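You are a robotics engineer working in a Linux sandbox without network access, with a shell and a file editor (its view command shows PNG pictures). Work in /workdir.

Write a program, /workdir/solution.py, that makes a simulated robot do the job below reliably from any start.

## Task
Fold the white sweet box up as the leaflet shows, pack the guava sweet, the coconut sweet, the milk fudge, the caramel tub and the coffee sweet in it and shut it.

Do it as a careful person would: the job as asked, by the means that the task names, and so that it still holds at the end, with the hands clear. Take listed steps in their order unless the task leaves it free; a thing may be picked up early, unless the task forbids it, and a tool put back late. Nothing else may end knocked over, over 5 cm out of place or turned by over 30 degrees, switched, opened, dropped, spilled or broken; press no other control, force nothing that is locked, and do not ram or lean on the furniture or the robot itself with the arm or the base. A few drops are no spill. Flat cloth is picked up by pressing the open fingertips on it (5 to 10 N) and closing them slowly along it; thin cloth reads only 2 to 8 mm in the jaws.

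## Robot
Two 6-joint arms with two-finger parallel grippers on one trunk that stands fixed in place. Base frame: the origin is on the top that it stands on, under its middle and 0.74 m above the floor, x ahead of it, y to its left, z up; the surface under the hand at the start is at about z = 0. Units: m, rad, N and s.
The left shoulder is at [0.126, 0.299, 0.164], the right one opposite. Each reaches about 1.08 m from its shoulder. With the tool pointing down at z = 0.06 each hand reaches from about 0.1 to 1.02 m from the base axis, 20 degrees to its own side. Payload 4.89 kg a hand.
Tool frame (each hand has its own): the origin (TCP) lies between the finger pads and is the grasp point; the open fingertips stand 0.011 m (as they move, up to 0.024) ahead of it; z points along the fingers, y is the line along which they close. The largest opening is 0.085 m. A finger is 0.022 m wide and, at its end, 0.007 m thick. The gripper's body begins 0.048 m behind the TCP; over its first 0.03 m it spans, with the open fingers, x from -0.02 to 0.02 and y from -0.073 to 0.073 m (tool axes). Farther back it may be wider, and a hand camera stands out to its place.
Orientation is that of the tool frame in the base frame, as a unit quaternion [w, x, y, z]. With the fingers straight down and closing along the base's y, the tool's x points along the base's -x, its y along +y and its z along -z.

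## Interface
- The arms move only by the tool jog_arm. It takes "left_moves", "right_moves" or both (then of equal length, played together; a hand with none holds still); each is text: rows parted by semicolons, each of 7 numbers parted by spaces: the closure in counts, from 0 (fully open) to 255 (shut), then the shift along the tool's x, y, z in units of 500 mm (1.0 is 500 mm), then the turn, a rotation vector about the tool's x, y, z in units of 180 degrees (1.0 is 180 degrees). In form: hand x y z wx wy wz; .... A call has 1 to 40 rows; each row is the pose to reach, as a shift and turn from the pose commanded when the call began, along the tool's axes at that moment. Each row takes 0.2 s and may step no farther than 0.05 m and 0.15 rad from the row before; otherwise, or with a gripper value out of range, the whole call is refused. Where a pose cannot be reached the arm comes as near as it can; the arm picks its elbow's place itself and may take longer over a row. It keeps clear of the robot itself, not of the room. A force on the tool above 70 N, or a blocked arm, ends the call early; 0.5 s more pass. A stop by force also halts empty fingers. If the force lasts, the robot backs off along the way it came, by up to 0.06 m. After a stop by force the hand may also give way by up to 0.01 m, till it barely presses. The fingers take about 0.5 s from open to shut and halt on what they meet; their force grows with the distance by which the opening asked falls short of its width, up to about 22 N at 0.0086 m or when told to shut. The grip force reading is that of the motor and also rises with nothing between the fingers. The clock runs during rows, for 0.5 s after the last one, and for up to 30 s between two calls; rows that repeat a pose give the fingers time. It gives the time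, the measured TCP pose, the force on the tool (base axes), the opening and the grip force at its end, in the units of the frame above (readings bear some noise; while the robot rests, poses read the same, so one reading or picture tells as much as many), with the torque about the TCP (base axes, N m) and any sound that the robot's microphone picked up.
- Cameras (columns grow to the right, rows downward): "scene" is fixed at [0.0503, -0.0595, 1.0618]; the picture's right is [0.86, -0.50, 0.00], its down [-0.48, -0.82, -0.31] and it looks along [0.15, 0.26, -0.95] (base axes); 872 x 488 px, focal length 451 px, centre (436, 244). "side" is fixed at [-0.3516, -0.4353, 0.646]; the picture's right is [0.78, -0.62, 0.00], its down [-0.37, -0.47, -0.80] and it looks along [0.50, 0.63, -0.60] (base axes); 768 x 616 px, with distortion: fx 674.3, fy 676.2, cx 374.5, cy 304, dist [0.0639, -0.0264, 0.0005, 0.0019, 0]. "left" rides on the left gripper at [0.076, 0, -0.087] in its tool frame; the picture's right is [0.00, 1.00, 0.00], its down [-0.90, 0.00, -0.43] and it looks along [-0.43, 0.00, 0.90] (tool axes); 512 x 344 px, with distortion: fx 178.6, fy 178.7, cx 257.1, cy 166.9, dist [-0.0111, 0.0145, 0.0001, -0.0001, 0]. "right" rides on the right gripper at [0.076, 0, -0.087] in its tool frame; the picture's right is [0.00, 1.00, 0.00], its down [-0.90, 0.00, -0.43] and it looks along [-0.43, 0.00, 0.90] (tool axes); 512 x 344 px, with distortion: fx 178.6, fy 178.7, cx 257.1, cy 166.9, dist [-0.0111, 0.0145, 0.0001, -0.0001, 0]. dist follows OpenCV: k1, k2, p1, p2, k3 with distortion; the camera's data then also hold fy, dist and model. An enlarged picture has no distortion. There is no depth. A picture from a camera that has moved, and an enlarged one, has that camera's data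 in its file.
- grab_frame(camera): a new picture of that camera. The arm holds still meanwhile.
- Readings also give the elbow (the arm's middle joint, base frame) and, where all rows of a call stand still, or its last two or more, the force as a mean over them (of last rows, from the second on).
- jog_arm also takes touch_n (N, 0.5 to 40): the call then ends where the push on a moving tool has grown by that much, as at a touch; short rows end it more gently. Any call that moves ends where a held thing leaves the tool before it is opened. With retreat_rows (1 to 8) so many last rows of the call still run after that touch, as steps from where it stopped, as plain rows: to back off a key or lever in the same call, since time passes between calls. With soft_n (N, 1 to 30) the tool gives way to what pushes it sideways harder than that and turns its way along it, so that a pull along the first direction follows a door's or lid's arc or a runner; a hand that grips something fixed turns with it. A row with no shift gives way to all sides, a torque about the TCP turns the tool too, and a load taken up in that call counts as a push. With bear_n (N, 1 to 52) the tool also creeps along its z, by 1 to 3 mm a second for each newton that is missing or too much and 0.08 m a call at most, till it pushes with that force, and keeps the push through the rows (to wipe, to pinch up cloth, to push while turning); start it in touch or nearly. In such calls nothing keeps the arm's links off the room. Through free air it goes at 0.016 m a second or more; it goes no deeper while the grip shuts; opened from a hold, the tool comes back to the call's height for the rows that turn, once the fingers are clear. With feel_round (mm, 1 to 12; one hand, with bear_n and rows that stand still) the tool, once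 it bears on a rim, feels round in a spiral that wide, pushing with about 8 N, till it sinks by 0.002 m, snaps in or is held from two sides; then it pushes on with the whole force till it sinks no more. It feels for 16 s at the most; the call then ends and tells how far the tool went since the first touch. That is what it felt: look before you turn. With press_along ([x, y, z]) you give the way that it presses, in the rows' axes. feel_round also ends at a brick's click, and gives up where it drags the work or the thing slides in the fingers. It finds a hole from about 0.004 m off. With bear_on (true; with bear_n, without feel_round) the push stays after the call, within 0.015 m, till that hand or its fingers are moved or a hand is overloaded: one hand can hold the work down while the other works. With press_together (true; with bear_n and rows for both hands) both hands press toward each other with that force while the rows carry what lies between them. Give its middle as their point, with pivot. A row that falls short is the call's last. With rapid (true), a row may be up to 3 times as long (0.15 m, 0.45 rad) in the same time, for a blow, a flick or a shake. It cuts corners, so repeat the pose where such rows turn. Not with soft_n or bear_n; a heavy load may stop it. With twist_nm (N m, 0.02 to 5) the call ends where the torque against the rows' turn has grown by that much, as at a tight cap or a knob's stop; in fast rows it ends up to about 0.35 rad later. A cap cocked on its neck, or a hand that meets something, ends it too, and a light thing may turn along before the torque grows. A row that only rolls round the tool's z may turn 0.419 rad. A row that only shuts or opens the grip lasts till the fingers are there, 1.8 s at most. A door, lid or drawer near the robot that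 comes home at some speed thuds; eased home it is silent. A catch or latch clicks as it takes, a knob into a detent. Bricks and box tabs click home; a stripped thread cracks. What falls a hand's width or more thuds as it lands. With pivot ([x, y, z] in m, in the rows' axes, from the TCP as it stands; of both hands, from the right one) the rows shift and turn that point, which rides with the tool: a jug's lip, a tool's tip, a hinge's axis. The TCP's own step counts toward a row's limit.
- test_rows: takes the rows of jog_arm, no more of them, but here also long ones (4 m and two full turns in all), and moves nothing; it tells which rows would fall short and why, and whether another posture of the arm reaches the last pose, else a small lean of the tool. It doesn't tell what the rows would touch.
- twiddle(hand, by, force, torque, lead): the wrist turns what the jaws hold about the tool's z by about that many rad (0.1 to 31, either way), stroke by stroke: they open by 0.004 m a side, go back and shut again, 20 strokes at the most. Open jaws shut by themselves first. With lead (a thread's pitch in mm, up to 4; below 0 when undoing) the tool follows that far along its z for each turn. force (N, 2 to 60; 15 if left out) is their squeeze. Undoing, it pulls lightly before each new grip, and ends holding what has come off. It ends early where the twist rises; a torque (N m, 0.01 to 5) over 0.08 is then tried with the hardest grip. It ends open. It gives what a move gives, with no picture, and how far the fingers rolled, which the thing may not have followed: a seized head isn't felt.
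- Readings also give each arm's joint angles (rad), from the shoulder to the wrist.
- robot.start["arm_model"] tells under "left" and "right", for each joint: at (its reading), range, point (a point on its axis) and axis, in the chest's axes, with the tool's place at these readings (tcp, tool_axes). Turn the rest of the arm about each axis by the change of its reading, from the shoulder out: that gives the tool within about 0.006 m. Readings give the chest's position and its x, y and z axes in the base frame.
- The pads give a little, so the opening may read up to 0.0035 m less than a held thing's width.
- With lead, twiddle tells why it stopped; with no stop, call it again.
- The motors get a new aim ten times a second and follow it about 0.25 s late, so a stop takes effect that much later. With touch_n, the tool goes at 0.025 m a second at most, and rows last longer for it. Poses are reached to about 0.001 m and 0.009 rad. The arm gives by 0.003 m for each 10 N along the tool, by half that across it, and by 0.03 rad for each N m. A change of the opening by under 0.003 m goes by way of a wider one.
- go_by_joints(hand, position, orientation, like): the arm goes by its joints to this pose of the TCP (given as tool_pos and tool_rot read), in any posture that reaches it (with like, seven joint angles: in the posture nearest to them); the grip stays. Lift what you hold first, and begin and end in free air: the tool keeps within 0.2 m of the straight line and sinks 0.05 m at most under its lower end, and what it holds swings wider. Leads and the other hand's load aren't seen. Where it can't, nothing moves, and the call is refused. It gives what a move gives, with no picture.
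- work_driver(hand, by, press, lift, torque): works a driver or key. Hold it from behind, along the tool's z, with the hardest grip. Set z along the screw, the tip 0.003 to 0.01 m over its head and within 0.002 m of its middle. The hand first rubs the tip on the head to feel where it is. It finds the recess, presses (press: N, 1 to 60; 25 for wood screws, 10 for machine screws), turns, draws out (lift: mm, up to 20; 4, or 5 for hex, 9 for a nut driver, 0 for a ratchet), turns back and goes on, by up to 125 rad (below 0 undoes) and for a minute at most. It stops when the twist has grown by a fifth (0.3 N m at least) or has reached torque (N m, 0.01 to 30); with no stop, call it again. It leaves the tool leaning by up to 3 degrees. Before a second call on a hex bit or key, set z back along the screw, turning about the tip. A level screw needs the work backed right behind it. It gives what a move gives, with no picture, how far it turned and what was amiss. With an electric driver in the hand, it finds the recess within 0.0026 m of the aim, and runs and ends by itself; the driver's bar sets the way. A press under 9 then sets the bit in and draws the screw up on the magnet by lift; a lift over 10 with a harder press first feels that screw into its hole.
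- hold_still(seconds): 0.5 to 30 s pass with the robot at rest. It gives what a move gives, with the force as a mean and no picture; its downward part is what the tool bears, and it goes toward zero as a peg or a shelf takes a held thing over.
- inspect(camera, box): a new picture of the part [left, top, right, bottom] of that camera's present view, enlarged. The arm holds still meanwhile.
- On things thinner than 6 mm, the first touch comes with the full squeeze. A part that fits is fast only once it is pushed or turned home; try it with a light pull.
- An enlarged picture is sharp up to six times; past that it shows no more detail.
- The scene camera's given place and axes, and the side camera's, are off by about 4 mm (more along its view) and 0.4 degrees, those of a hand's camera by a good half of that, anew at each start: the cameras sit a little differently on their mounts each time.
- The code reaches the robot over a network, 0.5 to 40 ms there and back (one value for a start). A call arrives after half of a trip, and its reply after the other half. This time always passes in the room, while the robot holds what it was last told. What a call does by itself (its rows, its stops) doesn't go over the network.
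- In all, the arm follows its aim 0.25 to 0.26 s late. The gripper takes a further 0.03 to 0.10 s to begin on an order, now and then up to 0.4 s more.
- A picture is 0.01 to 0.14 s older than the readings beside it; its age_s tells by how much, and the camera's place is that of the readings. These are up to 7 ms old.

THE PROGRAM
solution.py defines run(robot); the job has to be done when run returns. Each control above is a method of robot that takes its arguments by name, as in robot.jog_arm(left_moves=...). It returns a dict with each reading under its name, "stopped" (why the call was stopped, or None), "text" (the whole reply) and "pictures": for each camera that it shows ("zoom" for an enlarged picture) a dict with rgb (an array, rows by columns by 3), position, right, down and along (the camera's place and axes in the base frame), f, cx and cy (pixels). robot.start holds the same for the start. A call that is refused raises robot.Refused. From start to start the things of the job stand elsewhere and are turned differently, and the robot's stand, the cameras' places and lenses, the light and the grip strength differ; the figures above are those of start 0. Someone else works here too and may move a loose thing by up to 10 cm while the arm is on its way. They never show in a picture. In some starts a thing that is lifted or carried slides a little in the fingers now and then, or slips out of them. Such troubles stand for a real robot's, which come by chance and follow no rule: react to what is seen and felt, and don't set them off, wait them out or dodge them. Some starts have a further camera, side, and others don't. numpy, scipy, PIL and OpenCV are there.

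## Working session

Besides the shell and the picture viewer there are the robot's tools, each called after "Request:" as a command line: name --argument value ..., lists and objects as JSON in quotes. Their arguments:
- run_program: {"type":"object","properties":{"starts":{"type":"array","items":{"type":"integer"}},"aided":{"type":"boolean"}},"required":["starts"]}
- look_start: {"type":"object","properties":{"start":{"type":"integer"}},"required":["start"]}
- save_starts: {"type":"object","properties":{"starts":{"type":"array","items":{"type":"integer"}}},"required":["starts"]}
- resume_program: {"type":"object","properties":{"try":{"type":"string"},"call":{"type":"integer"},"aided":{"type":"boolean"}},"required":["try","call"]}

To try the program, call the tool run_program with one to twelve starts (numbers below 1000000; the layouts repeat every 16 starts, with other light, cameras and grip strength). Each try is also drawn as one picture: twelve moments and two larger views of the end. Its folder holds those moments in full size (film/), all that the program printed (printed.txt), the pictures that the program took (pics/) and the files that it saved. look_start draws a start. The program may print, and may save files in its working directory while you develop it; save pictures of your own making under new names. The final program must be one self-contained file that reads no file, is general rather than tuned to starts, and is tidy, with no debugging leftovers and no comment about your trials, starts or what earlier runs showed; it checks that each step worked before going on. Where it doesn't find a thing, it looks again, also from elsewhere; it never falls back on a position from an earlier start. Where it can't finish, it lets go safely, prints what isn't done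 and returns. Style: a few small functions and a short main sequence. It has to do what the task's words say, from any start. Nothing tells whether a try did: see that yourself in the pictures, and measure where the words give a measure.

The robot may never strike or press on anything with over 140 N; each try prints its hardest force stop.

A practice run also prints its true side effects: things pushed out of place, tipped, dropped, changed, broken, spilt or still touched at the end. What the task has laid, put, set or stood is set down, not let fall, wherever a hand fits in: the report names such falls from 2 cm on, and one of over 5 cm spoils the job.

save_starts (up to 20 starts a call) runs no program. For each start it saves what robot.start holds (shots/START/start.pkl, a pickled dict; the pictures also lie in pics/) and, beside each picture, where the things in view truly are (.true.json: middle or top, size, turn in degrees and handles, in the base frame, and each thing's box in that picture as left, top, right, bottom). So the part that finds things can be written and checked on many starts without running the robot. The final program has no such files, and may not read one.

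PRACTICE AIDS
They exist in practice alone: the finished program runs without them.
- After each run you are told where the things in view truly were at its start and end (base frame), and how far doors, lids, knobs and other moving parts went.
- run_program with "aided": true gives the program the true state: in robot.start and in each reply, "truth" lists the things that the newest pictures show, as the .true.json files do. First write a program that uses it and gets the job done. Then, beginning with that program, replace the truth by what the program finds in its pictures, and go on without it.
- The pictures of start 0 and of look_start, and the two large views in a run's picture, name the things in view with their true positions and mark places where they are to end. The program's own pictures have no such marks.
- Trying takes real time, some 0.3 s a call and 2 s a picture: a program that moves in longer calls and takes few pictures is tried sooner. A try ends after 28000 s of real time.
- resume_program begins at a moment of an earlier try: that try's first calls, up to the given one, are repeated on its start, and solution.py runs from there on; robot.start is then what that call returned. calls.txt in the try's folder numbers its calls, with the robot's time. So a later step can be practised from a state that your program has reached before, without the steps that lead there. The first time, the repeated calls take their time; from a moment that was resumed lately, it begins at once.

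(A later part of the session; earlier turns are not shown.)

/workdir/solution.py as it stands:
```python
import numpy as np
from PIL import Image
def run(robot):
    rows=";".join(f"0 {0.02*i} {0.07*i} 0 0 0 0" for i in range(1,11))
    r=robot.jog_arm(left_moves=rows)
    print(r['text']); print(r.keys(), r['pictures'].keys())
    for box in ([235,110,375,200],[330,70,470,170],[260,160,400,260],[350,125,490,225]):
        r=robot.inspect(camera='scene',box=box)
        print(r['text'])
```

Request:
run_program --starts '[14]'

```text
start 14: the program ran to its end; ended at 3 s after 5 calls; force stops 0; side effects: none; picture: runs/003_start14/film.png
truly, at the start (base frame, m): white sweet box middle [0.026, -0.148, 0.002], turned -179.0 degrees; guava sweet middle [0.244, 0.044, 0.018], turned -81.0 degrees; white sweet box inside top [0.026, -0.15, 0.003], turned -179.0 degrees; coconut sweet middle [0.252, -0.046, 0.018], turned -85.0 degrees; milk fudge middle [0.26, -0.136, 0.018], turned -91.0 degrees; caramel tub middle [0.268, -0.225, 0.018], turned -85.0 degrees; coffee sweet middle [0.277, -0.315, 0.018], turned -82.0 degrees; sweet box leaflet middle [0.44, -0.107, 0.133], turned -88.0 degrees; red sock middle [0.295, -0.603, 0.008], its own corners (two of the hem, then the upper outer ends) [[0.153, -0.571, 0.012], [0.289, -0.669, 0.008], [0.446, -0.591, 0.011], [0.418, -0.542, 0.016]], the middle of its top edge [0.266, -0.599, 0.006], 100% lying open; red sock middle [0.295, -0.599, 0.002], its own corners (two of the hem, then the upper outer ends) [[0.152, -0.567, 0.004], [0.289, -0.666, 0.002], [0.447, -0.588, 0.003], [0.417, -0.536, 0.006]], the middle of its top edge [0.266, -0.595, 0.001], 100% lying open; sweets board middle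 [0.26, -0.136, 0.005], turned -85.0 degrees; white sweet box left lid wing middle [0.135, -0.362, 0.002], turned to 0.0 degrees (shut 90.0, open 0.0); white sweet box left side middle [0.142, -0.146, 0.002], turned to 0.0 degrees (shut 90.0, open 0.0); white sweet box left front ear middle [0.14, -0.036, 0.002], turned to -0.0 degrees (shut 90.0, open 0.0)
truly, at the end (base frame, m): white sweet box middle [0.026, -0.148, 0.002], turned -179.0 degrees; guava sweet middle [0.244, 0.044, 0.018], turned -81.0 degrees; white sweet box inside top [0.026, -0.15, 0.003], turned -179.0 degrees; coconut sweet middle [0.252, -0.046, 0.018], turned -85.0 degrees; milk fudge middle [0.26, -0.136, 0.018], turned -91.0 degrees; caramel tub middle [0.268, -0.225, 0.018], turned -85.0 degrees; coffee sweet middle [0.277, -0.315, 0.018], turned -82.0 degrees; yellow face cloth middle [0.306, 0.363, 0.02], its own corners [[0.208, 0.377, 0.003], [0.285, 0.306, 0.003], [0.479, 0.382, 0.003], [0.275, 0.473, 0.005]], 34% lying open; red sock middle [0.295, -0.603, 0.008], its own corners (two of the hem, then the upper outer ends) [[0.153, -0.571, 0.012], [0.289, -0.669, 0.008], [0.446, -0.591, 0.011], [0.418, -0.542, 0.016]], the middle of its top edge [0.266, -0.599, 0.006], 100% lying open; red sock middle [0.295, -0.599, 0.002], its own corners (two of the hem, then the upper outer ends) [[0.152, -0.567, 0.004], [0.289, -0.666, 0.002], [0.447, -0.588, 0.003], [0.417, -0.536, 0.006]], the middle of its top edge [0.266, -0.595, 0.001], 100% lying open; white sweet box left lid wing middle [0.135, -0.362, 0.002], turned to 0.0 degrees (shut 90.0, open 0.0); sweet box leaflet middle [0.44, -0.107, 0.133], turned -88.0 degrees
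truly, parts that move: white sweet box left lid wing turns from 90 (shut) to 0 (open) degrees: 0 at the start, 0 to 0 on the way, 0 at the end; white sweet box left side turns from 90 (shut) to 0 (open) degrees: 0 at the start, 0 to 0 on the way, 0 at the end; white sweet box left front ear turns from 90 (shut) to 0 (open) degrees: -0 at the start, -0 to -0 on the way, -0 at the end
time: 2.7
left_tool_pos: [0.3669, 0.2631, 0.281]
left_tool_rot: [0.0, 0.0, 1.0, -0.001]
left_contact_force: [-0.1, -0.2, 0.4]
left_torque: [0.02, -0.03, 0.0]
left_grip_width: 0.0852
left_gripper_force: 0.0
left_joint angles: [0.072, -0.421, 0.0, 2.066, 1.646, 1.569, 0.072]
left_elbow: [-0.1114, 0.4265, 0.5519]
right_tool_pos: [0.4252, -0.4972, 0.2777]
right_tool_rot: [0.0, 0.0, 1.0, 0.0]
right_contact_force: [0.0, 0.7, -0.1]
right_torque: [0.02, -0.01, 0.01]
right_grip_width: 0.0853
right_gripper_force: 0.0
right_joint angles: [-0.576, -0.339, 0.0, 2.025, 1.686, 1.571, -0.576]
right_elbow: [-0.0564, -0.3379, 0.5645]
left joints allow a turn about the tool's z of: [3.142, -2.967]
chest position: [-0.0001, -0.0, 0.164]
chest axes: [[1.0, 0.0001, 0.0], [-0.0001, 1.0, 0.0], [0.0, 0.0, 1.0]]
dict_keys(['stopped', 'text', 'time', 'left_tool_pos', 'left_tool_rot', 'left_contact_force', 'left_torque', 'left_grip_width', 'left_gripper_force', 'left_joint angles', 'left_elbow', 'right_tool_pos', 'right_tool_rot', 'right_contact_force', 'right_torque', 'right_grip_width', 'right_gripper_force', 'right_joint angles', 'right_elbow', "left joints allow a turn about the tool's z of", 'chest position', 'chest axes', 'pictures']) dict_keys([])
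5.42 times; it has an f, cx and cy of its own
4.88 times; it has an f, cx and cy of its own
4.88 times; it has an f, cx and cy of its own
4.88 times; it has an f, cx and cy of its own
```

```bash
cd /workdir; python3 -c "
from PIL import Image
W=Image.new('RGB',(872*2,488*2))
for i in range(4):
    W.paste(Image.open(f'runs/003_start14/pics/00{i+2}_zoom.png'),((i%2)*872,(i//2)*488))
W.save('pics/leaf.png')
"
```

```text
(no output)
```

View /workdir/pics/leaf.png

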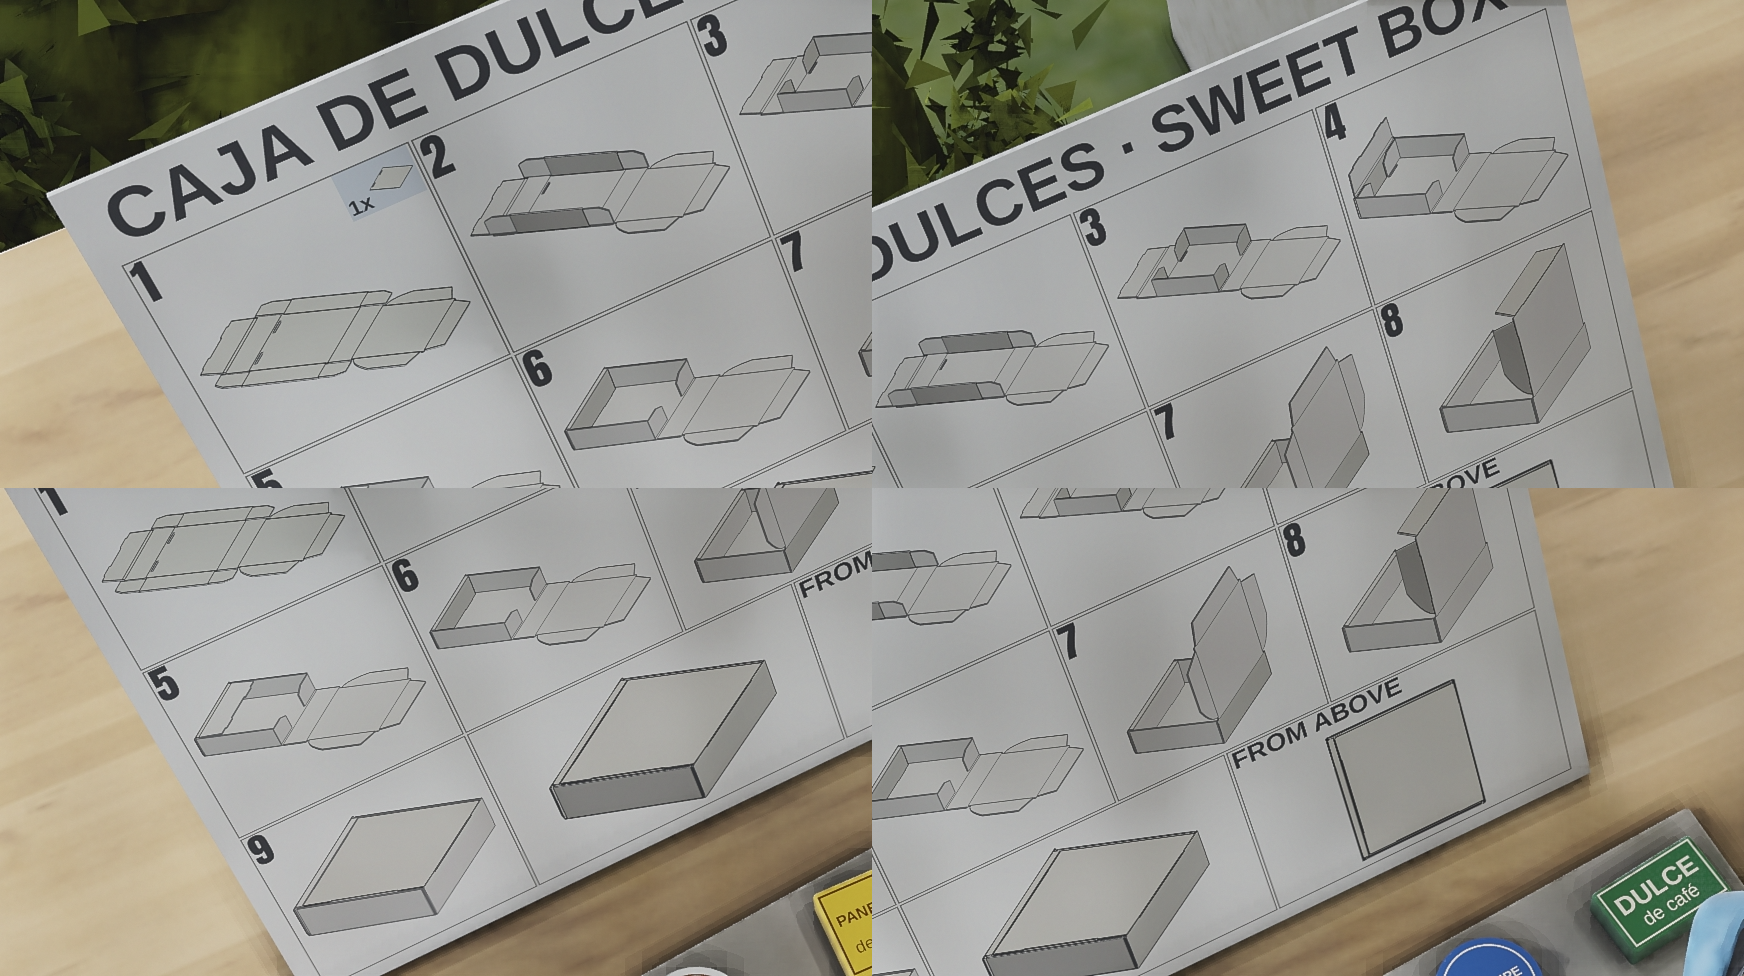

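```bash
cd /workdir; pip list 2>/dev/null | head -30; which gcc g++ cc; python3 -c "
import json,glob,pickle,numpy as np
A={}
for i in range(16):
    T={}
    for f in glob.glob(f'shots/{i}/pics/*.true.json'):
        for t in json.load(open(f))['things']: T[t['name']]=t
    b=T['white sweet box']; c=np.array(b['centre']); a=np.radians(b['yaw'])
    R=np.array([[np.cos(a),-np.sin(a),0],[np.sin(a),np.cos(a),0],[0,0,1]])
    for n,t in T.items():
        if n.startswith('white sweet box ') and 'pivot' in t:
            A.setdefault(n,[]).append(np.r_[R.T@(np.array(t['centre'])-c),R.T@(np.array(t['pivot'])-c),R.T@np.array(t['axis']),R.T@(np.array(t.get('handles',[t['centre']])[0])-c),t['shut_open']])
np.set_printoptions(precision=4,suppress=True,linewidth=200)
for n in A: print(n,len(A[n]),np.mean(A[n],0))
"
```

```text
white sweet box left back ear 14 [-0.1161  0.1082  0.     -0.1171  0.0805  0.      1.      0.0003  0.     -0.1062  0.1292  0.     90.      0.    ]
white sweet box left side 14 [-0.1163 -0.0001  0.     -0.0914  0.      0.     -0.0003  1.0003  0.     -0.1163 -0.0001  0.     90.      0.    ]
white sweet box left lid wing 13 [-0.1062  0.2153  0.     -0.0873  0.2122  0.     -0.0017  1.0002  0.     -0.1204  0.2265  0.     90.      0.    ]
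white sweet box left front ear 14 [-0.116  -0.11    0.     -0.1166 -0.0808  0.     -1.     -0.0007  0.     -0.1062 -0.1327  0.     90.      0.    ]
white sweet box inner wall 1 [ 0.0006 -0.1644  0.      0.0003 -0.1401  0.     -1.0045 -0.0045  0.      0.0004 -0.1807  0.     90.      0.    ]
white sweet box back wall 1 [ 0.0001  0.109   0.     -0.0005  0.084   0.      1.      0.0075  0.      0.0001  0.109   0.     90.      0.    ]
white sweet box lid 2 [-0.0006  0.2125  0.     -0.0004  0.1331  0.      0.9998  0.0027  0.     -0.0006  0.2125  0.     90.      0.    ]
white sweet box lid flap 1 [-0.0007  0.311   0.     -0.0006  0.2907  0.      0.9996 -0.002   0.     -0.0013  0.324   0.     90.      0.    ]which: no gcc in (/usr/local/sbin:/usr/local/bin:/usr/sbin:/usr/bin:/sbin:/bin)
which: no g++ in (/usr/local/sbin:/usr/local/bin:/usr/sbin:/usr/bin:/sbin:/bin)
which: no cc in (/usr/local/sbin:/usr/local/bin:/usr/sbin:/usr/bin:/sbin:/bin)
```

```bash
mkdir -p /workdir/dev; cd /workdir/dev; cat > lib0.py <<'EOF'
import numpy as np, cv2, time
from PIL import Image
from scipy.spatial.transform import Rotation as Rot
np.set_printoptions(precision=4, suppress=True, linewidth=200)

def qmat(q): return Rot.from_quat([q[1], q[2], q[3], q[0]]).as_matrix()
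def mquat(R):
    x, y, z, w = Rot.from_matrix(R).as_quat(); return [float(w), float(x), float(y), float(z)]
def rx(d): return Rot.from_euler('x', d, degrees=True).as_matrix()
def ry(d): return Rot.from_euler('y', d, degrees=True).as_matrix()
def rz(d): return Rot.from_euler('z', d, degrees=True).as_matrix()
DOWN = np.diag([-1., 1., -1.])
def unit(v): v = np.asarray(v, float); return v / np.linalg.norm(v)

class Bot:
    def __init__(s, robot):
        s.r = robot; s.last = robot.start; s.cmd = {}; s.grip = {}
        for h in ('left', 'right'):
            s.sync(h); s.grip[h] = int(np.clip(round((0.085 - s.last[h + '_grip_width']) / 0.085 * 255), 0, 255))
    def pose(s, h): return np.array(s.last[h + '_tool_pos']), qmat(s.last[h + '_tool_rot'])
    def sync(s, h): s.cmd[h] = s.pose(h)
    def force(s, h): return np.array(s.last[h + '_contact_force'])
    def rows(s, h, path):
        p0, R0 = s.cmd[h]; out = []
        for p, R, g in path:
            d = R0.T @ (p - p0) / 0.5; w = Rot.from_matrix(R0.T @ R).as_rotvec() / np.pi
            out.append(f"{int(g)} " + " ".join(f"{v:.6f}" for v in np.r_[d, w]))
        return ";".join(out)
    def path(s, h, way, step=0.04, turn=0.13):
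        p0, R0 = s.cmd[h]; g = s.grip[h]; out = []
        for w in way:
            p = p0 if w[0] is None else np.asarray(w[0], float); R = R0 if len(w) < 2 or w[1] is None else w[1]
            if len(w) > 2 and w[2] is not None: g = w[2]
            rv = Rot.from_matrix(R0.T @ R).as_rotvec()
            n = max(1, int(np.ceil(max(np.linalg.norm(p - p0) / step, np.linalg.norm(rv) / turn) - 1e-6)))
            for i in range(1, n + 1): out.append((p0 + (p - p0) * i / n, R0 @ Rot.from_rotvec(rv * i / n).as_matrix(), g))
            p0, R0 = p, R
        return out
    def play(s, paths, **kw):
        n = max(len(p) for p in paths.values())
        paths = {h: p + [p[-1]] * (n - len(p)) for h, p in paths.items()}
        for i in range(0, n, 40):
            s.last = s.r.jog_arm(**{h + '_moves': s.rows(h, p[i:i + 40]) for h, p in paths.items()}, **kw)
            for h, p in paths.items():
                e = p[i:i + 40][-1]; s.cmd[h] = e[:2]; s.grip[h] = e[2]
                err = np.linalg.norm(s.pose(h)[0] - e[0])
                if s.last['stopped'] or err > 0.012 or 'bear_n' in kw or 'soft_n' in kw: s.sync(h)
                if err > 0.004 and not s.last['stopped'] and not kw: print('  SHORT', h, round(err, 4), s.extra())
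            if s.last['stopped']: break
        return s.last
    def go(s, h, *way, step=0.04, turn=0.13, **kw):
        return s.play({h: s.path(h, way, step, turn)}, **kw)
    def extra(s):
        keys = ('time', 'left_', 'right_', 'chest', 'left joints', 'right joints')
        return ' | '.join(l for l in s.last['text'].split('\n') if not l.startswith(keys))
    def say(s, tag, h):
        L = s.last
        print(f"[{L['time']:.1f}] {tag} {h[0]}: p={np.array(L[h+'_tool_pos'])} F={s.force(h)} w={L[h+'_grip_width']} gf={L[h+'_gripper_force']} stop={L['stopped']} {s.extra()}")
    def test(s, h, *way):
        return s.r.test_rows(**{h + '_moves': s.rows(h, [(np.asarray(w[0], float), w[1], s.grip[h]) for w in way])})

def project(cam, P):
    P = np.asarray(P, float) - cam['position']
    z = P @ cam['along']; x = P @ cam['right'] / z; y = P @ cam['down'] / z
    if 'dist' in cam:
        k1, k2, p1, p2, k3 = cam['dist']; r2 = x * x + y * y; k = 1 + k1 * r2 + k2 * r2 ** 2 + k3 * r2 ** 3
        x, y = x * k + 2 * p1 * x * y + p2 * (r2 + 2 * x * x), y * k + p1 * (r2 + 2 * y * y) + 2 * p2 * x * y
    return np.stack([cam['cx'] + cam['f'] * x, cam['cy'] + cam.get('fy', cam['f']) * y], -1)

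def zoom_on(robot, name, cam, P):
    uv = project(cam, P); lo = uv.min(0); hi = uv.max(0); H, W = cam['rgb'].shape[:2]
    return robot.inspect(camera=name, box=[int(max(lo[0], 0)), int(max(lo[1], 0)), int(min(hi[0] + 1, W)), int(min(hi[1] + 1, H))])

def truth_line(r):
    out = []
    for t in r.get('truth') or []:
        n = t['name']
        if n == 'white sweet box': out.append(f"BOX {t['centre']} yaw {t['yaw']} tilt {t['tilt']}")
        elif 'now' in t: out.append(f"{n[16:]}={t['now']:.0f}")
    return '; '.join(out)
def thing(r, n): return next((t for t in r.get('truth') or [] if t['name'] == n), None)
EOF
cat > e1.py <<'EOF'
def run(robot):
    b=Bot(robot); S=robot.start
    t=thing(S,'white sweet box'); c=np.array(t['centre']); B=rz(t['yaw'])
    b.go('left',([0.15,0.75,0.3],))
    b.say('left away','left')
    for y0,y1 in((-0.2,-0.05),(-0.07,0.08),(0.06,0.21),(0.19,0.35)):
        r=zoom_on(robot,'scene',S['pictures']['scene'],[c+B@[x,y,0] for x in(-0.15,0.15) for y in(y0,y1)])
        print(truth_line(r))
    for h in('right',):
        for z in (0.03,0.12):
          for y in np.arange(-0.2,0.41,0.1):
            for x in (-0.05,0.05,0.1,0.15,0.2):
                r=b.test(h,([0.25,y,0.3],DOWN),([x,y,0.3],DOWN),([x,y,z],DOWN))
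                print(h,x,round(y,2),z,r['text'].replace('\n',' | ')[:330])
EOF
cat lib0.py e1.py > ../solution.py
```

```text
(no output)
```

Request:
run_program --starts '[12]' --aided true

```text
start 12: the program ran to its end; ended at 6 s after 75 calls; force stops 0; side effects: none; picture: runs/004_start12/film.png
truly, at the start (base frame, m): white sweet box middle [0.085, 0.176, 0.002], turned -179.0 degrees; guava sweet middle [0.299, 0.297, 0.018], turned -86.0 degrees; white sweet box inside top [0.085, 0.175, 0.003], turned -179.0 degrees; coconut sweet middle [0.299, 0.207, 0.018], turned -90.0 degrees; milk fudge middle [0.298, 0.117, 0.018], turned -96.0 degrees; caramel tub middle [0.298, 0.027, 0.018], turned -90.0 degrees; coffee sweet middle [0.298, -0.063, 0.018], turned -87.0 degrees; sweet box leaflet middle [0.513, 0.045, 0.133], turned -73.0 degrees; yellow face cloth middle [0.356, 0.613, 0.02], its own corners [[0.258, 0.627, 0.003], [0.335, 0.555, 0.003], [0.529, 0.632, 0.003], [0.325, 0.723, 0.005]], 34% lying open; sweets board middle [0.298, 0.117, 0.005], turned -90.0 degrees; white sweet box left front ear middle [0.2, 0.288, 0.002], turned to -0.0 degrees (shut 90.0, open 0.0); white sweet box left back ear middle [0.203, 0.07, 0.002], turned to 0.0 degrees (shut 90.0, open 0.0); white sweet box left lid wing middle [0.195, -0.037, 0.002], turned to 0.0 degrees (shut 90.0, open 0.0)
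truly, at the end (base frame, m): white sweet box middle [0.085, 0.176, 0.002], turned -179.0 degrees; guava sweet middle [0.299, 0.297, 0.018], turned -86.0 degrees; white sweet box inside top [0.085, 0.175, 0.003], turned -179.0 degrees; coconut sweet middle [0.299, 0.207, 0.018], turned -90.0 degrees; milk fudge middle [0.298, 0.117, 0.018], turned -96.0 degrees; caramel tub middle [0.298, 0.027, 0.018], turned -90.0 degrees; coffee sweet middle [0.298, -0.063, 0.018], turned -87.0 degrees; sweet box leaflet middle [0.513, 0.045, 0.133], turned -73.0 degrees; yellow face cloth middle [0.356, 0.613, 0.02], its own corners [[0.258, 0.627, 0.003], [0.335, 0.555, 0.003], [0.529, 0.632, 0.003], [0.325, 0.723, 0.005]], 34% lying open; sweets board middle [0.298, 0.117, 0.005], turned -90.0 degrees; white sweet box left back ear middle [0.203, 0.07, 0.002], turned to 0.0 degrees (shut 90.0, open 0.0); white sweet box left lid wing middle [0.195, -0.037, 0.002], turned to 0.0 degrees (shut 90.0, open 0.0)
truly, parts that move: white sweet box left front ear turns from 90 (shut) to 0 (open) degrees: -0 at the start, -0 to -0 on the way, -0 at the end; white sweet box left back ear turns from 90 (shut) to 0 (open) degrees: 0 at the start, 0 to 0 on the way, 0 at the end; white sweet box left lid wing turns from 90 (shut) to 0 (open) degrees: 0 at the start, 0 to 0 on the way, 0 at the end
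ht hand would fall short: row 1, 2, 3 (row 1: the arm would meet the other arm; short by 0.06 m and 0.0 rad; another posture of the arm reaches the last pose)
right 0.15 0.2 0.12 right hand would fall short: row 1, 2, 3 (row 1: the arm would meet the other arm; short by 0.06 m and 0.0 rad; another posture of the arm reaches the last pose)
right 0.2 0.2 0.12 right hand would fall short: row 1, 2, 3 (row 1: the arm would meet the other arm; short by 0.06 m and 0.0 rad; another posture of the arm reaches the last pose)
right -0.05 0.3 0.12 right hand would fall short: row 1, 2, 3 (row 1: the arm would meet the other arm; short by 0.141 m and 0.0 rad; another posture of the arm reaches the last pose)
right 0.05 0.3 0.12 right hand would fall short: row 1, 2, 3 (row 1: the arm would meet the other arm; short by 0.141 m and 0.0 rad; no clear posture reaches the last pose from here)
right 0.1 0.3 0.12 right hand would fall short: row 1, 2, 3 (row 1: the arm would meet the other arm; short by 0.141 m and 0.0 rad; no clear posture reaches the last pose from here)
right 0.15 0.3 0.12 right hand would fall short: row 1, 2, 3 (row 1: the arm would meet the other arm; short by 0.141 m and 0.0 rad; no clear posture reaches the last pose from here; it does with the tool turned by [0.524, 0.0, 0.0] rad about the base axes)
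right 0.2 0.3 0.12 right hand would fall short: row 1, 2, 3 (row 1: the arm would meet the other arm; short by 0.141 m and 0.0 rad; no clear posture reaches the last pose from here)
right -0.05 0.4 0.12 right hand would fall short: row 1, 2, 3 (row 1: the arm would meet the other arm; short by 0.213 m and 0.0 rad; no clear posture reaches the last pose from here; it does with the tool turned by [0.262, 0.0, 0.0] rad about the base axes)
right 0.05 0.4 0.12 right hand would fall short: row 1, 2, 3 (row 1: the arm would meet the other arm; short by 0.213 m and 0.0 rad; no clear posture reaches the last pose from here)
right 0.1 0.4 0.12 right hand would fall short: row 1, 2, 3 (row 1: the arm would meet the other arm; short by 0.213 m and 0.0 rad; no clear posture reaches the last pose from here)
right 0.15 0.4 0.12 right hand would fall short: row 1, 2, 3 (row 1: the arm would meet the other arm; short by 0.213 m and 0.0 rad; no clear posture reaches the last pose from here)
right 0.2 0.4 0.12 right hand would fall short: row 1, 2, 3 (row 1: the arm would meet the other arm; short by 0.213 m and 0.0 rad; no clear posture reaches the last pose from here)
```

```bash
cd /workdir; head -50 runs/004_start12/printed.txt | cut -c1-250; cat > dev/tools.py <<'EOF'
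import sys, json, glob, pickle
sys.path.insert(0,'/workdir/dev')
from lib0 import *
def load(path):
    c=json.load(open(path.replace('.png','.json')))
    for k in ('position','right','down','along','dist'):
        if k in c: c[k]=np.array(c[k],float)
    c['rgb']=np.array(Image.open(path).convert('RGB')); return c
def ortho(cam,c,B,xr,yr,res,z=0.003):
    xs=np.arange(xr[0],xr[1],res); ys=np.arange(yr[0],yr[1],res)
    X,Y=np.meshgrid(xs,ys); P=np.stack([X,Y,0*X],-1)@B.T+[c[0],c[1],z]
    uv=project(cam,P).astype(np.float32)
    return cv2.remap(cam['rgb'],uv[...,0]-0.5,uv[...,1]-0.5,cv2.INTER_CUBIC), (uv[...,0]>2)&(uv[...,1]>2)&(uv[...,0]<cam['rgb'].shape[1]-2)&(uv[...,1]<cam['rgb'].shape[0]-2)
def montage(files,out,cols=3,w=None):
    ims=[Image.open(f).convert('RGB') for f in files]
    if w: ims=[i.resize((w,int(i.size[1]*w/i.size[0])),Image.LANCZOS) for i in ims]
    W=max(i.size[0] for i in ims); H=max(i.size[1] for i in ims)
    M=Image.new('RGB',(W*cols,H*((len(ims)+cols-1)//cols)))
    from PIL import ImageDraw
    for k,(i,f) in enumerate(zip(ims,files)):
        ImageDraw.Draw(i).text((3,3),f.split('/')[-1],fill=(255,0,0)); M.paste(i,((k%cols)*W,(k//cols)*H))
    M.save(out)
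EOF
python3 -c "
import sys; sys.path.insert(0,'dev')
from tools import *
out=None
for f in sorted(glob.glob('runs/004_start12/pics/*zoom.png')):
    im,m=ortho(load(f),[0.085,0.176],rz(-179),(-0.16,0.16),(-0.21,0.35),1/3000)
    if out is None: out=im
    out[m]=im[m]
out=np.clip((out.astype(float)-40)*1.9,0,255).astype(np.uint8)
Image.fromarray(out.transpose(1,0,2)).save('pics/ortho.png')
"
```

```text
[2.8] left away l: p=[0.1487 0.7496 0.2978] F=[ 0.2 -0.3 -0.1] w=0.085 gf=0.0 stop=None 
BOX [0.085, 0.176, 0.002] yaw -179.0 tilt 0; left back ear=0; left lid wing=0
BOX [0.085, 0.176, 0.002] yaw -179.0 tilt 0; left back ear=0; left lid wing=0
BOX [0.085, 0.176, 0.002] yaw -179.0 tilt 0; left back ear=0; left lid wing=0
BOX [0.085, 0.176, 0.002] yaw -179.0 tilt 0; left back ear=0; left lid wing=0
right -0.05 -0.2 0.03 every row is in reach
right 0.05 -0.2 0.03 right hand would fall short: row 3 (row 3: the arm would meet the robot's body; short by 0.026 m and 0.0 rad; no clear posture reaches the last pose from here; it does with the tool turned by [-0.262, 0.0, 0.0] rad about the base
right 0.1 -0.2 0.03 right hand would fall short: row 3 (row 3: the arm would meet the robot's body; short by 0.023 m and 0.0 rad; no clear posture reaches the last pose from here; it does with the tool turned by [-0.262, 0.0, 0.0] rad about the base 
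right 0.15 -0.2 0.03 right hand would fall short: row 3 (row 3: the arm would meet the robot's body; short by 0.011 m and 0.0 rad; no clear posture reaches the last pose from here; it does with the tool turned by [-0.262, 0.0, 0.0] rad about the base
right 0.2 -0.2 0.03 every row is in reach
right -0.05 -0.1 0.03 every row is in reach
right 0.05 -0.1 0.03 every row is in reach
right 0.1 -0.1 0.03 every row is in reach
right 0.15 -0.1 0.03 every row is in reach
right 0.2 -0.1 0.03 every row is in reach
right -0.05 0.0 0.03 right hand would fall short: row 2, 3 (row 2: the arm would meet the robot's body; short by 0.096 m and 0.0 rad; no clear posture reaches the last pose from here; it does with the tool turned by [0.367, -0.367, 0.0] rad about the
right 0.05 0.0 0.03 right hand would fall short: row 3 (row 3: the arm would meet the robot's body; short by 0.246 m and 0.0 rad; no clear posture reaches the last pose from here; it does with the tool turned by [-0.367, 0.367, 0.0] rad about the bas
right 0.1 0.0 0.03 right hand would fall short: row 3 (row 3: the arm would meet the robot's body; short by 0.033 m and 0.0 rad; no clear posture reaches the last pose from here; it does with the tool turned by [-0.192, 0.192, 0.0] rad about the base
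right 0.15 0.0 0.03 every row is in reach
right 0.2 0.0 0.03 every row is in reach
right -0.05 0.1 0.03 right hand would fall short: row 2, 3 (row 2: the arm would meet the robot's body; short by 0.011 m and 0.0 rad; no clear posture reaches the last pose from here; it does with the tool turned by [-0.524, 0.0, 0.0] rad about the b
right 0.05 0.1 0.03 every row is in reach
right 0.1 0.1 0.03 every row is in reach
right 0.15 0.1 0.03 every row is in reach
right 0.2 0.1 0.03 every row is in reach
right -0.05 0.2 0.03 right hand would fall short: row 1, 2, 3 (row 1: the arm would meet the other arm; short by 0.06 m and 0.0 rad; another posture of the arm reaches the last pose)
right 0.05 0.2 0.03 right hand would fall short: row 1, 2, 3 (row 1: the arm would meet the other arm; short by 0.06 m and 0.0 rad; another posture of the arm reaches the last pose)
right 0.1 0.2 0.03 right hand would fall short: row 1, 2, 3 (row 1: the arm would meet the other arm; short by 0.06 m and 0.0 rad; another posture of the arm reaches the last pose)
right 0.15 0.2 0.03 right hand would fall short: row 1, 2, 3 (row 1: the arm would meet the other arm; short by 0.06 m and 0.0 rad; another posture of the arm reaches the last pose)
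right 0.2 0.2 0.03 right hand would fall short: row 1, 2, 3 (row 1: the arm would meet the other arm; short by 0.06 m and 0.0 rad; another posture of the arm reaches the last pose)
right -0.05 0.3 0.03 right hand would fall short: row 1, 2, 3 (row 1: the arm would meet the other arm; short by 0.141 m and 0.0 rad; another posture of the arm reaches the last pose)
right 0.05 0.3 0.03 right hand would fall short: row 1, 2, 3 (row 1: the arm would meet the other arm; short by 0.141 m and 0.0 rad; no clear posture reaches the last pose from here)
right 0.1 0.3 0.03 right hand would fall short: row 1, 2, 3 (row 1: the arm would meet the other arm; short by 0.141 m and 0.0 rad; no clear posture reaches the last pose from here)
right 0.15 0.3 0.03 right hand would fall short: row 1, 2, 3 (row 1: the arm would meet the other arm; short by 0.141 m and 0.0 rad; no clear posture reaches the last pose from here; it does with the tool turned by [0.192, 0.192, 0.0] rad about the b
right 0.2 0.3 0.03 right hand would fall short: row 1, 2, 3 (row 1: the arm would meet the other arm; short by 0.141 m and 0.0 rad; no clear posture reaches the last pose from here; it does with the tool turned by [0.0, 0.262, 0.0] rad about the base
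right -0.05 0.4 0.03 right hand would fall short: row 1, 2, 3 (row 1: the arm would meet the other arm; short by 0.213 m and 0.0 rad; no clear posture reaches the last pose from here; it does with the tool turned by [0.0, -0.262, 0.0] rad about the b
right 0.05 0.4 0.03 right hand would fall short: row 1, 2, 3 (row 1: the arm would meet the other arm; short by 0.213 m and 0.0 rad; no clear posture reaches the last pose from here)
right 0.1 0.4 0.03 right hand would fall short: row 1, 2, 3 (row 1: the arm would meet the other arm; short by 0.213 m and 0.0 rad; no clear posture reaches the last pose from here)
right 0.15 0.4 0.03 right hand would fall short: row 1, 2, 3 (row 1: the arm would meet the other arm; short by 0.213 m and 0.0 rad; no clear posture reaches the last pose from here)
right 0.2 0.4 0.03 right hand would fall short: row 1, 2, 3 (row 1: the arm would meet the other arm; short by 0.213 m and 0.0 rad; no clear posture reaches the last pose from here)
right -0.05 -0.2 0.12 every row is in reach
right 0.05 -0.2 0.12 every row is in reach
right 0.1 -0.2 0.12 every row is in reach
right 0.15 -0.2 0.12 every row is in reach
right 0.2 -0.2 0.12 every row is in reach
right -0.05 -0.1 0.12 every row is in reach
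right 0.05 -0.1 0.12 every row is in reach
right 0.1 -0.1 0.12 every row is in reach
right 0.15 -0.1 0.12 every row is in reach
right 0.2 -0.1 0.12 every row is in reach
```

View /workdir/pics/ortho.png

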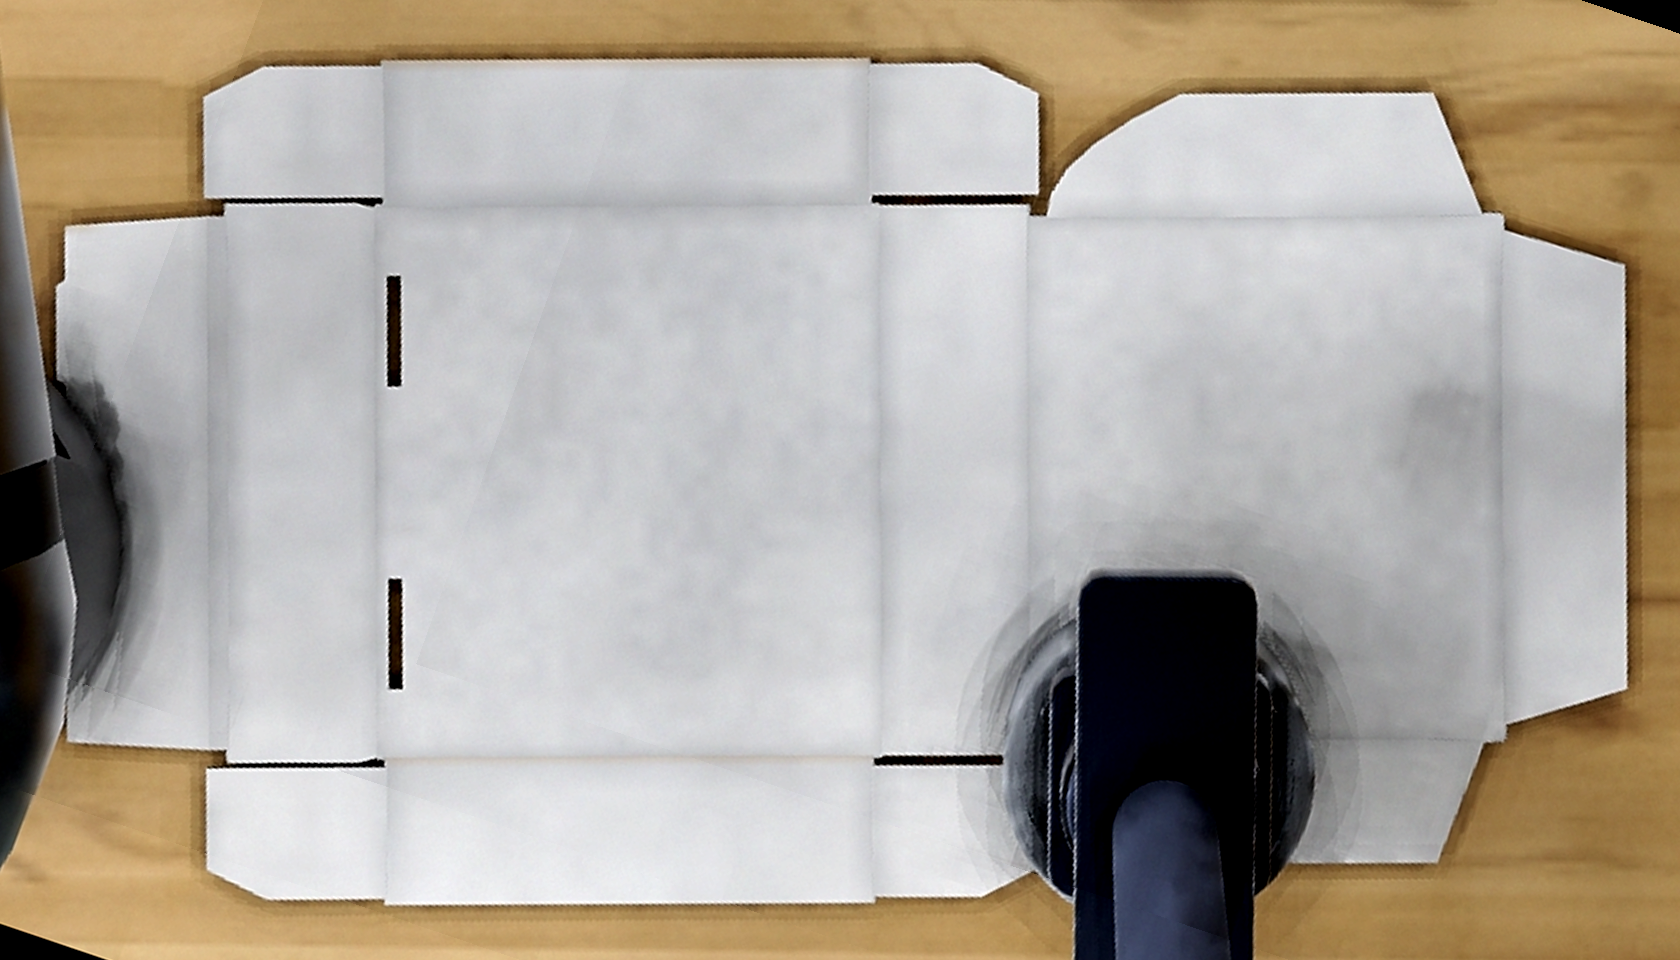

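```bash
cd /workdir/dev; cat > e2.py <<'EOF'
def run(robot):
    b=Bot(robot); S=robot.start
    t=thing(S,'white sweet box'); c=np.array(t['centre']); c[2]=0; B=rz(t['yaw'])
    def look(tag):
        r=robot.grab_frame(camera='scene'); print(tag,truth_line(r)); return r
    h='right'
    b.go(h,([0.25,0.0,0.3],None,255),([0.14,0.1,0.2],),([0.14,0.1,0.05],))
    b.say('over',h)
    b.go(h,([0.14,0.1,0.0],),touch_n=3); b.say('touch',h)
    b.go(h,(None,),(None,),(None,),bear_n=5); b.say('bear',h)
    p=b.cmd[h][0]
    for i in range(4):
        b.go(h,(b.cmd[h][0]+[0,-0.02,0],),step=0.005); b.say('drag',h)
    look('dragged')
    b.go(h,(b.cmd[h][0]+[0,0,0.03],)); 
    r=look('up'); t=thing(r,'white sweet box'); c=np.array(t['centre']); c[2]=0; B=rz(t['yaw'])
    # table height beside the blank
    p=c+B@[-0.152,0,0]
    b.go(h,(p+[0,0,0.05],DOWN));b.go(h,(p,),touch_n=3); b.say('table',h)
    b.go(h,(b.cmd[h][0]+[0,0,0.001],)); b.say('hover',h)
    for i in range(4):
        b.go(h,(b.cmd[h][0]+[-0.004,0,0],),step=0.002); b.say('push',h)
    look('pushed')
    r=robot.grab_frame(camera='right')
    r=robot.grab_frame(camera='side')
EOF
cat lib0.py e2.py > ../solution.py
```

```text
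(no output)
```

Request:
run_program --starts '[12]' --aided true

```text
start 12: the program ran to its end; ended at 21 s after 20 calls; force stops 0; side effects: sweet box left side is still touched; picture: runs/005_start12/film.png
truly, at the start (base frame, m): white sweet box middle [0.085, 0.176, 0.002], turned -179.0 degrees; guava sweet middle [0.299, 0.297, 0.018], turned -86.0 degrees; white sweet box inside top [0.085, 0.175, 0.003], turned -179.0 degrees; coconut sweet middle [0.299, 0.207, 0.018], turned -90.0 degrees; milk fudge middle [0.298, 0.117, 0.018], turned -96.0 degrees; caramel tub middle [0.298, 0.027, 0.018], turned -90.0 degrees; coffee sweet middle [0.298, -0.063, 0.018], turned -87.0 degrees; sweet box leaflet middle [0.513, 0.045, 0.133], turned -73.0 degrees; yellow face cloth middle [0.356, 0.613, 0.02], its own corners [[0.258, 0.627, 0.003], [0.335, 0.555, 0.003], [0.529, 0.632, 0.003], [0.325, 0.723, 0.005]], 34% lying open; sweets board middle [0.298, 0.117, 0.005], turned -90.0 degrees; white sweet box left front ear middle [0.2, 0.288, 0.002], turned to -0.0 degrees (shut 90.0, open 0.0); white sweet box left back ear middle [0.203, 0.07, 0.002], turned to 0.0 degrees (shut 90.0, open 0.0); white sweet box left lid wing middle [0.195, -0.037, 0.002], turned to 0.0 degrees (shut 90.0, open 0.0)
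truly, at the end (base frame, m): white sweet box middle [0.079, 0.126, 0.002], turned 179.0 degrees; guava sweet middle [0.299, 0.297, 0.018], turned -86.0 degrees; white sweet box inside top [0.079, 0.124, 0.003], turned 179.0 degrees; coconut sweet middle [0.299, 0.207, 0.018], turned -90.0 degrees; milk fudge middle [0.298, 0.117, 0.018], turned -96.0 degrees; caramel tub middle [0.298, 0.027, 0.018], turned -90.0 degrees; coffee sweet middle [0.298, -0.063, 0.018], turned -87.0 degrees; white sweet box left side middle [0.195, 0.125, 0.002], turned to -0.0 degrees (shut 90.0, open 0.0); sweets board middle [0.298, 0.117, 0.005], turned -90.0 degrees; white sweet box left back ear middle [0.194, 0.016, 0.002], turned to 0.1 degrees (shut 90.0, open 0.0); white sweet box left front ear middle [0.196, 0.235, 0.002], turned to 0.0 degrees (shut 90.0, open 0.0); white sweet box back wall middle [0.078, 0.017, 0.002], turned to -0.0 degrees (shut 90.0, open 0.0); white sweet box front wall middle [0.08, 0.235, 0.002], turned to 0.0 degrees (shut 90.0, open 0.0); white sweet box wall top middle [0.08, 0.262, 0.002], turned to 0.0 degrees (shut 90.0, open 0.0); white sweet box left lid wing middle [0.183, -0.091, 0.002], turned to 0.1 degrees (shut 90.0, open 0.0); white sweet box inner wall middle [0.081, 0.29, 0.002], turned to 0.0 degrees (shut 90.0, open 0.0)
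truly, parts that move: white sweet box left front ear turns from 90 (shut) to 0 (open) degrees: -0 at the start, -0 to -0 on the way, 0 at the end; white sweet box left back ear turns from 90 (shut) to 0 (open) degrees: 0 at the start, 0 to 0.1 on the way, 0.1 at the end; white sweet box left lid wing turns from 90 (shut) to 0 (open) degrees: 0 at the start, 0 to 0.1 on the way, 0.1 at the end; white sweet box back wall turns from 90 (shut) to 0 (open) degrees: -0 at the start, -0 to -0 on the way, -0 at the end; white sweet box left side turns from 90 (shut) to 0 (open) degrees: 0 at the start, 0 to 0.1 on the way, -0 at the end; white sweet box lid turns from 90 (shut) to 0 (open) degrees: 0 at the start, 0 to 0 on the way, -0 at the end; white sweet box right back ear turns from 90 (shut) to 0 (open) degrees: 0 at the start, 0 to 0.1 on the way, 0.1 at the end; white sweet box right side turns from 90 (shut) to 0 (open) degrees: 0 at the start, 0 to 0 on the way, 0 at the end
[3.6] over r: p=[0.1417 0.1007 0.0476] F=[ 0.6 -0.5 -0.4] w=0.0 gf=30.8 stop=None 
[5.4] touch r: p=[0.1406 0.1005 0.0269] F=[ 0.6 -0.5  0.5] w=0.0 gf=28.6 stop=stopped in row 2 (right hand): the force on the tool changed by as much as was asked; the commanded pose now lies on the row's line, as far along as the tool got stopped in row 2 (right hand): the force on the tool changed by as much as was asked; the commanded pose now lies on the row's line, as far along as the tool got
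[6.5] bear r: p=[0.1406 0.1005 0.0268] F=[ 0.  -1.1  4.6] w=0.0 gf=28.6 stop=None 
[7.9] drag r: p=[0.1406 0.082  0.0267] F=[1.6 1.4 3.7] w=0.0 gf=31.4 stop=None 
[9.2] drag r: p=[0.1415 0.063  0.0269] F=[-0.6  3.4  6.8] w=0.0 gf=29.2 stop=None 
[10.6] drag r: p=[0.1407 0.0411 0.0267] F=[-1.9  2.   6. ] w=0.0 gf=29.3 stop=None 
[11.9] drag r: p=[0.1413 0.0213 0.0267] F=[-0.3  2.2  5.5] w=0.0 gf=28.5 stop=None 
dragged BOX [0.093, 0.128, 0.002] yaw 178.0 tilt 0; back wall=0; left back ear=0; lid=0; left side=0; left lid wing=0; right back ear=0; right lid wing=0; right side=0
up BOX [0.093, 0.127, 0.002] yaw 178.0 tilt 0; back wall=0; left back ear=0; left side=0; lid=-0; left lid wing=0; right back ear=0; right lid wing=0; right side=0
[16.3] table r: p=[0.2468 0.1231 0.0237] F=[-0.1  0.   0.8] w=0.0 gf=31.4 stop=stopped in row 2 (right hand): the force on the tool changed by as much as was asked; the commanded pose now lies on the row's line, as far along as the tool got stopped in row 2 (right hand): the force on the tool changed by as much as was asked; the commanded pose now lies on the row's line, as far along as the tool got
[17.0] hover r: p=[0.2461 0.1224 0.025 ] F=[-0.8 -0.1 -0.7] w=0.0 gf=31.7 stop=None 
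[18.0] push r: p=[0.2409 0.1222 0.024 ] F=[0.5 1.6 0.2] w=0.0 gf=31.6 stop=None 
[18.9] push r: p=[0.2365 0.1214 0.024 ] F=[0.6 0.3 0.4] w=0.0 gf=31.0 stop=None 
[19.9] push r: p=[0.2325 0.1207 0.0239] F=[-0.6  0.5  0.6] w=0.0 gf=31.5 stop=None 
[20.8] push r: p=[0.2305 0.1219 0.0237] F=[ 1.6 -0.9  2. ] w=0.0 gf=31.8 stop=None 
pushed BOX [0.079, 0.126, 0.002] yaw 179.0 tilt 0; left side=-0; left back ear=0; left front ear=0; back wall=-0; front wall=0; wall top=0; left lid wing=0; inner wall=0
```

```bash
cd /workdir; cat $(ls -d runs/*/ | tail -1)printed.txt
```

```text
[3.6] over r: p=[0.1417 0.1007 0.0476] F=[ 0.6 -0.5 -0.4] w=0.0 gf=30.8 stop=None 
[5.4] touch r: p=[0.1406 0.1005 0.0269] F=[ 0.6 -0.5  0.5] w=0.0 gf=28.6 stop=stopped in row 2 (right hand): the force on the tool changed by as much as was asked; the commanded pose now lies on the row's line, as far along as the tool got stopped in row 2 (right hand): the force on the tool changed by as much as was asked; the commanded pose now lies on the row's line, as far along as the tool got
[6.5] bear r: p=[0.1406 0.1005 0.0268] F=[ 0.  -1.1  4.6] w=0.0 gf=28.6 stop=None 
[7.9] drag r: p=[0.1406 0.082  0.0267] F=[1.6 1.4 3.7] w=0.0 gf=31.4 stop=None 
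[9.2] drag r: p=[0.1415 0.063  0.0269] F=[-0.6  3.4  6.8] w=0.0 gf=29.2 stop=None 
[10.6] drag r: p=[0.1407 0.0411 0.0267] F=[-1.9  2.   6. ] w=0.0 gf=29.3 stop=None 
[11.9] drag r: p=[0.1413 0.0213 0.0267] F=[-0.3  2.2  5.5] w=0.0 gf=28.5 stop=None 
dragged BOX [0.093, 0.128, 0.002] yaw 178.0 tilt 0; back wall=0; left back ear=0; lid=0; left side=0; left lid wing=0; right back ear=0; right lid wing=0; right side=0
up BOX [0.093, 0.127, 0.002] yaw 178.0 tilt 0; back wall=0; left back ear=0; left side=0; lid=-0; left lid wing=0; right back ear=0; right lid wing=0; right side=0
[16.3] table r: p=[0.2468 0.1231 0.0237] F=[-0.1  0.   0.8] w=0.0 gf=31.4 stop=stopped in row 2 (right hand): the force on the tool changed by as much as was asked; the commanded pose now lies on the row's line, as far along as the tool got stopped in row 2 (right hand): the force on the tool changed by as much as was asked; the commanded pose now lies on the row's line, as far along as the tool got
[17.0] hover r: p=[0.2461 0.1224 0.025 ] F=[-0.8 -0.1 -0.7] w=0.0 gf=31.7 stop=None 
[18.0] push r: p=[0.2409 0.1222 0.024 ] F=[0.5 1.6 0.2] w=0.0 gf=31.6 stop=None 
[18.9] push r: p=[0.2365 0.1214 0.024 ] F=[0.6 0.3 0.4] w=0.0 gf=31.0 stop=None 
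[19.9] push r: p=[0.2325 0.1207 0.0239] F=[-0.6  0.5  0.6] w=0.0 gf=31.5 stop=None 
[20.8] push r: p=[0.2305 0.1219 0.0237] F=[ 1.6 -0.9  2. ] w=0.0 gf=31.8 stop=None 
pushed BOX [0.079, 0.126, 0.002] yaw 179.0 tilt 0; left side=-0; left back ear=0; left front ear=0; back wall=-0; front wall=0; wall top=0; left lid wing=0; inner wall=0
```

```bash
cd /workdir/dev; python3 - <<'EOF'
import re
s=open('lib0.py').read()
s=s.replace("""stop={L['stopped']} {s.extra()}")""","""{'STOP ' if L['stopped'] else ''}{s.extra()[:110]} || {truth_line(L)}")""")
open('lib0.py','w').write(s)
EOF
cat > e3.py <<'EOF'
def run(robot):
    T0=time.time()
    b=Bot(robot); S=robot.start
    t=thing(S,'white sweet box'); c=np.array(t['centre']); c[2]=0; B=rz(t['yaw'])
    def look(tag):
        t=time.time(); r=robot.grab_frame(camera='scene'); print(tag,truth_line(r),time.time()-t); return r
    h='right'
    b.go(h,([0.25,0.0,0.3],None,255),([0.10,0.12,0.2],),([0.10,0.12,0.035],))
    b.say('over',h); print(time.time()-T0)
    b.go(h,([0.10,0.12,0.0],),touch_n=3); b.say('touch',h); print(time.time()-T0)
    b.go(h,(None,),(None,),(None,),bear_n=12); b.say('bear',h); print(time.time()-T0)
    for d in ([0.0,-0.01,0],)*3+([0.01,0,0],)*3+([0.0,-0.01,0],)*6:
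        b.go(h,(b.cmd[h][0]+d,),(None,),(None,),(None,),step=0.005); b.say('drag',h)
    print(time.time()-T0)
    look('dragged')
    b.go(h,(b.cmd[h][0]+[0,0,0.03],)); b.say('up',h)
    r=robot.grab_frame(camera='right')
    r=robot.grab_frame(camera='side')
EOF
cat lib0.py e3.py > ../solution.py
```

```text
(no output)
```

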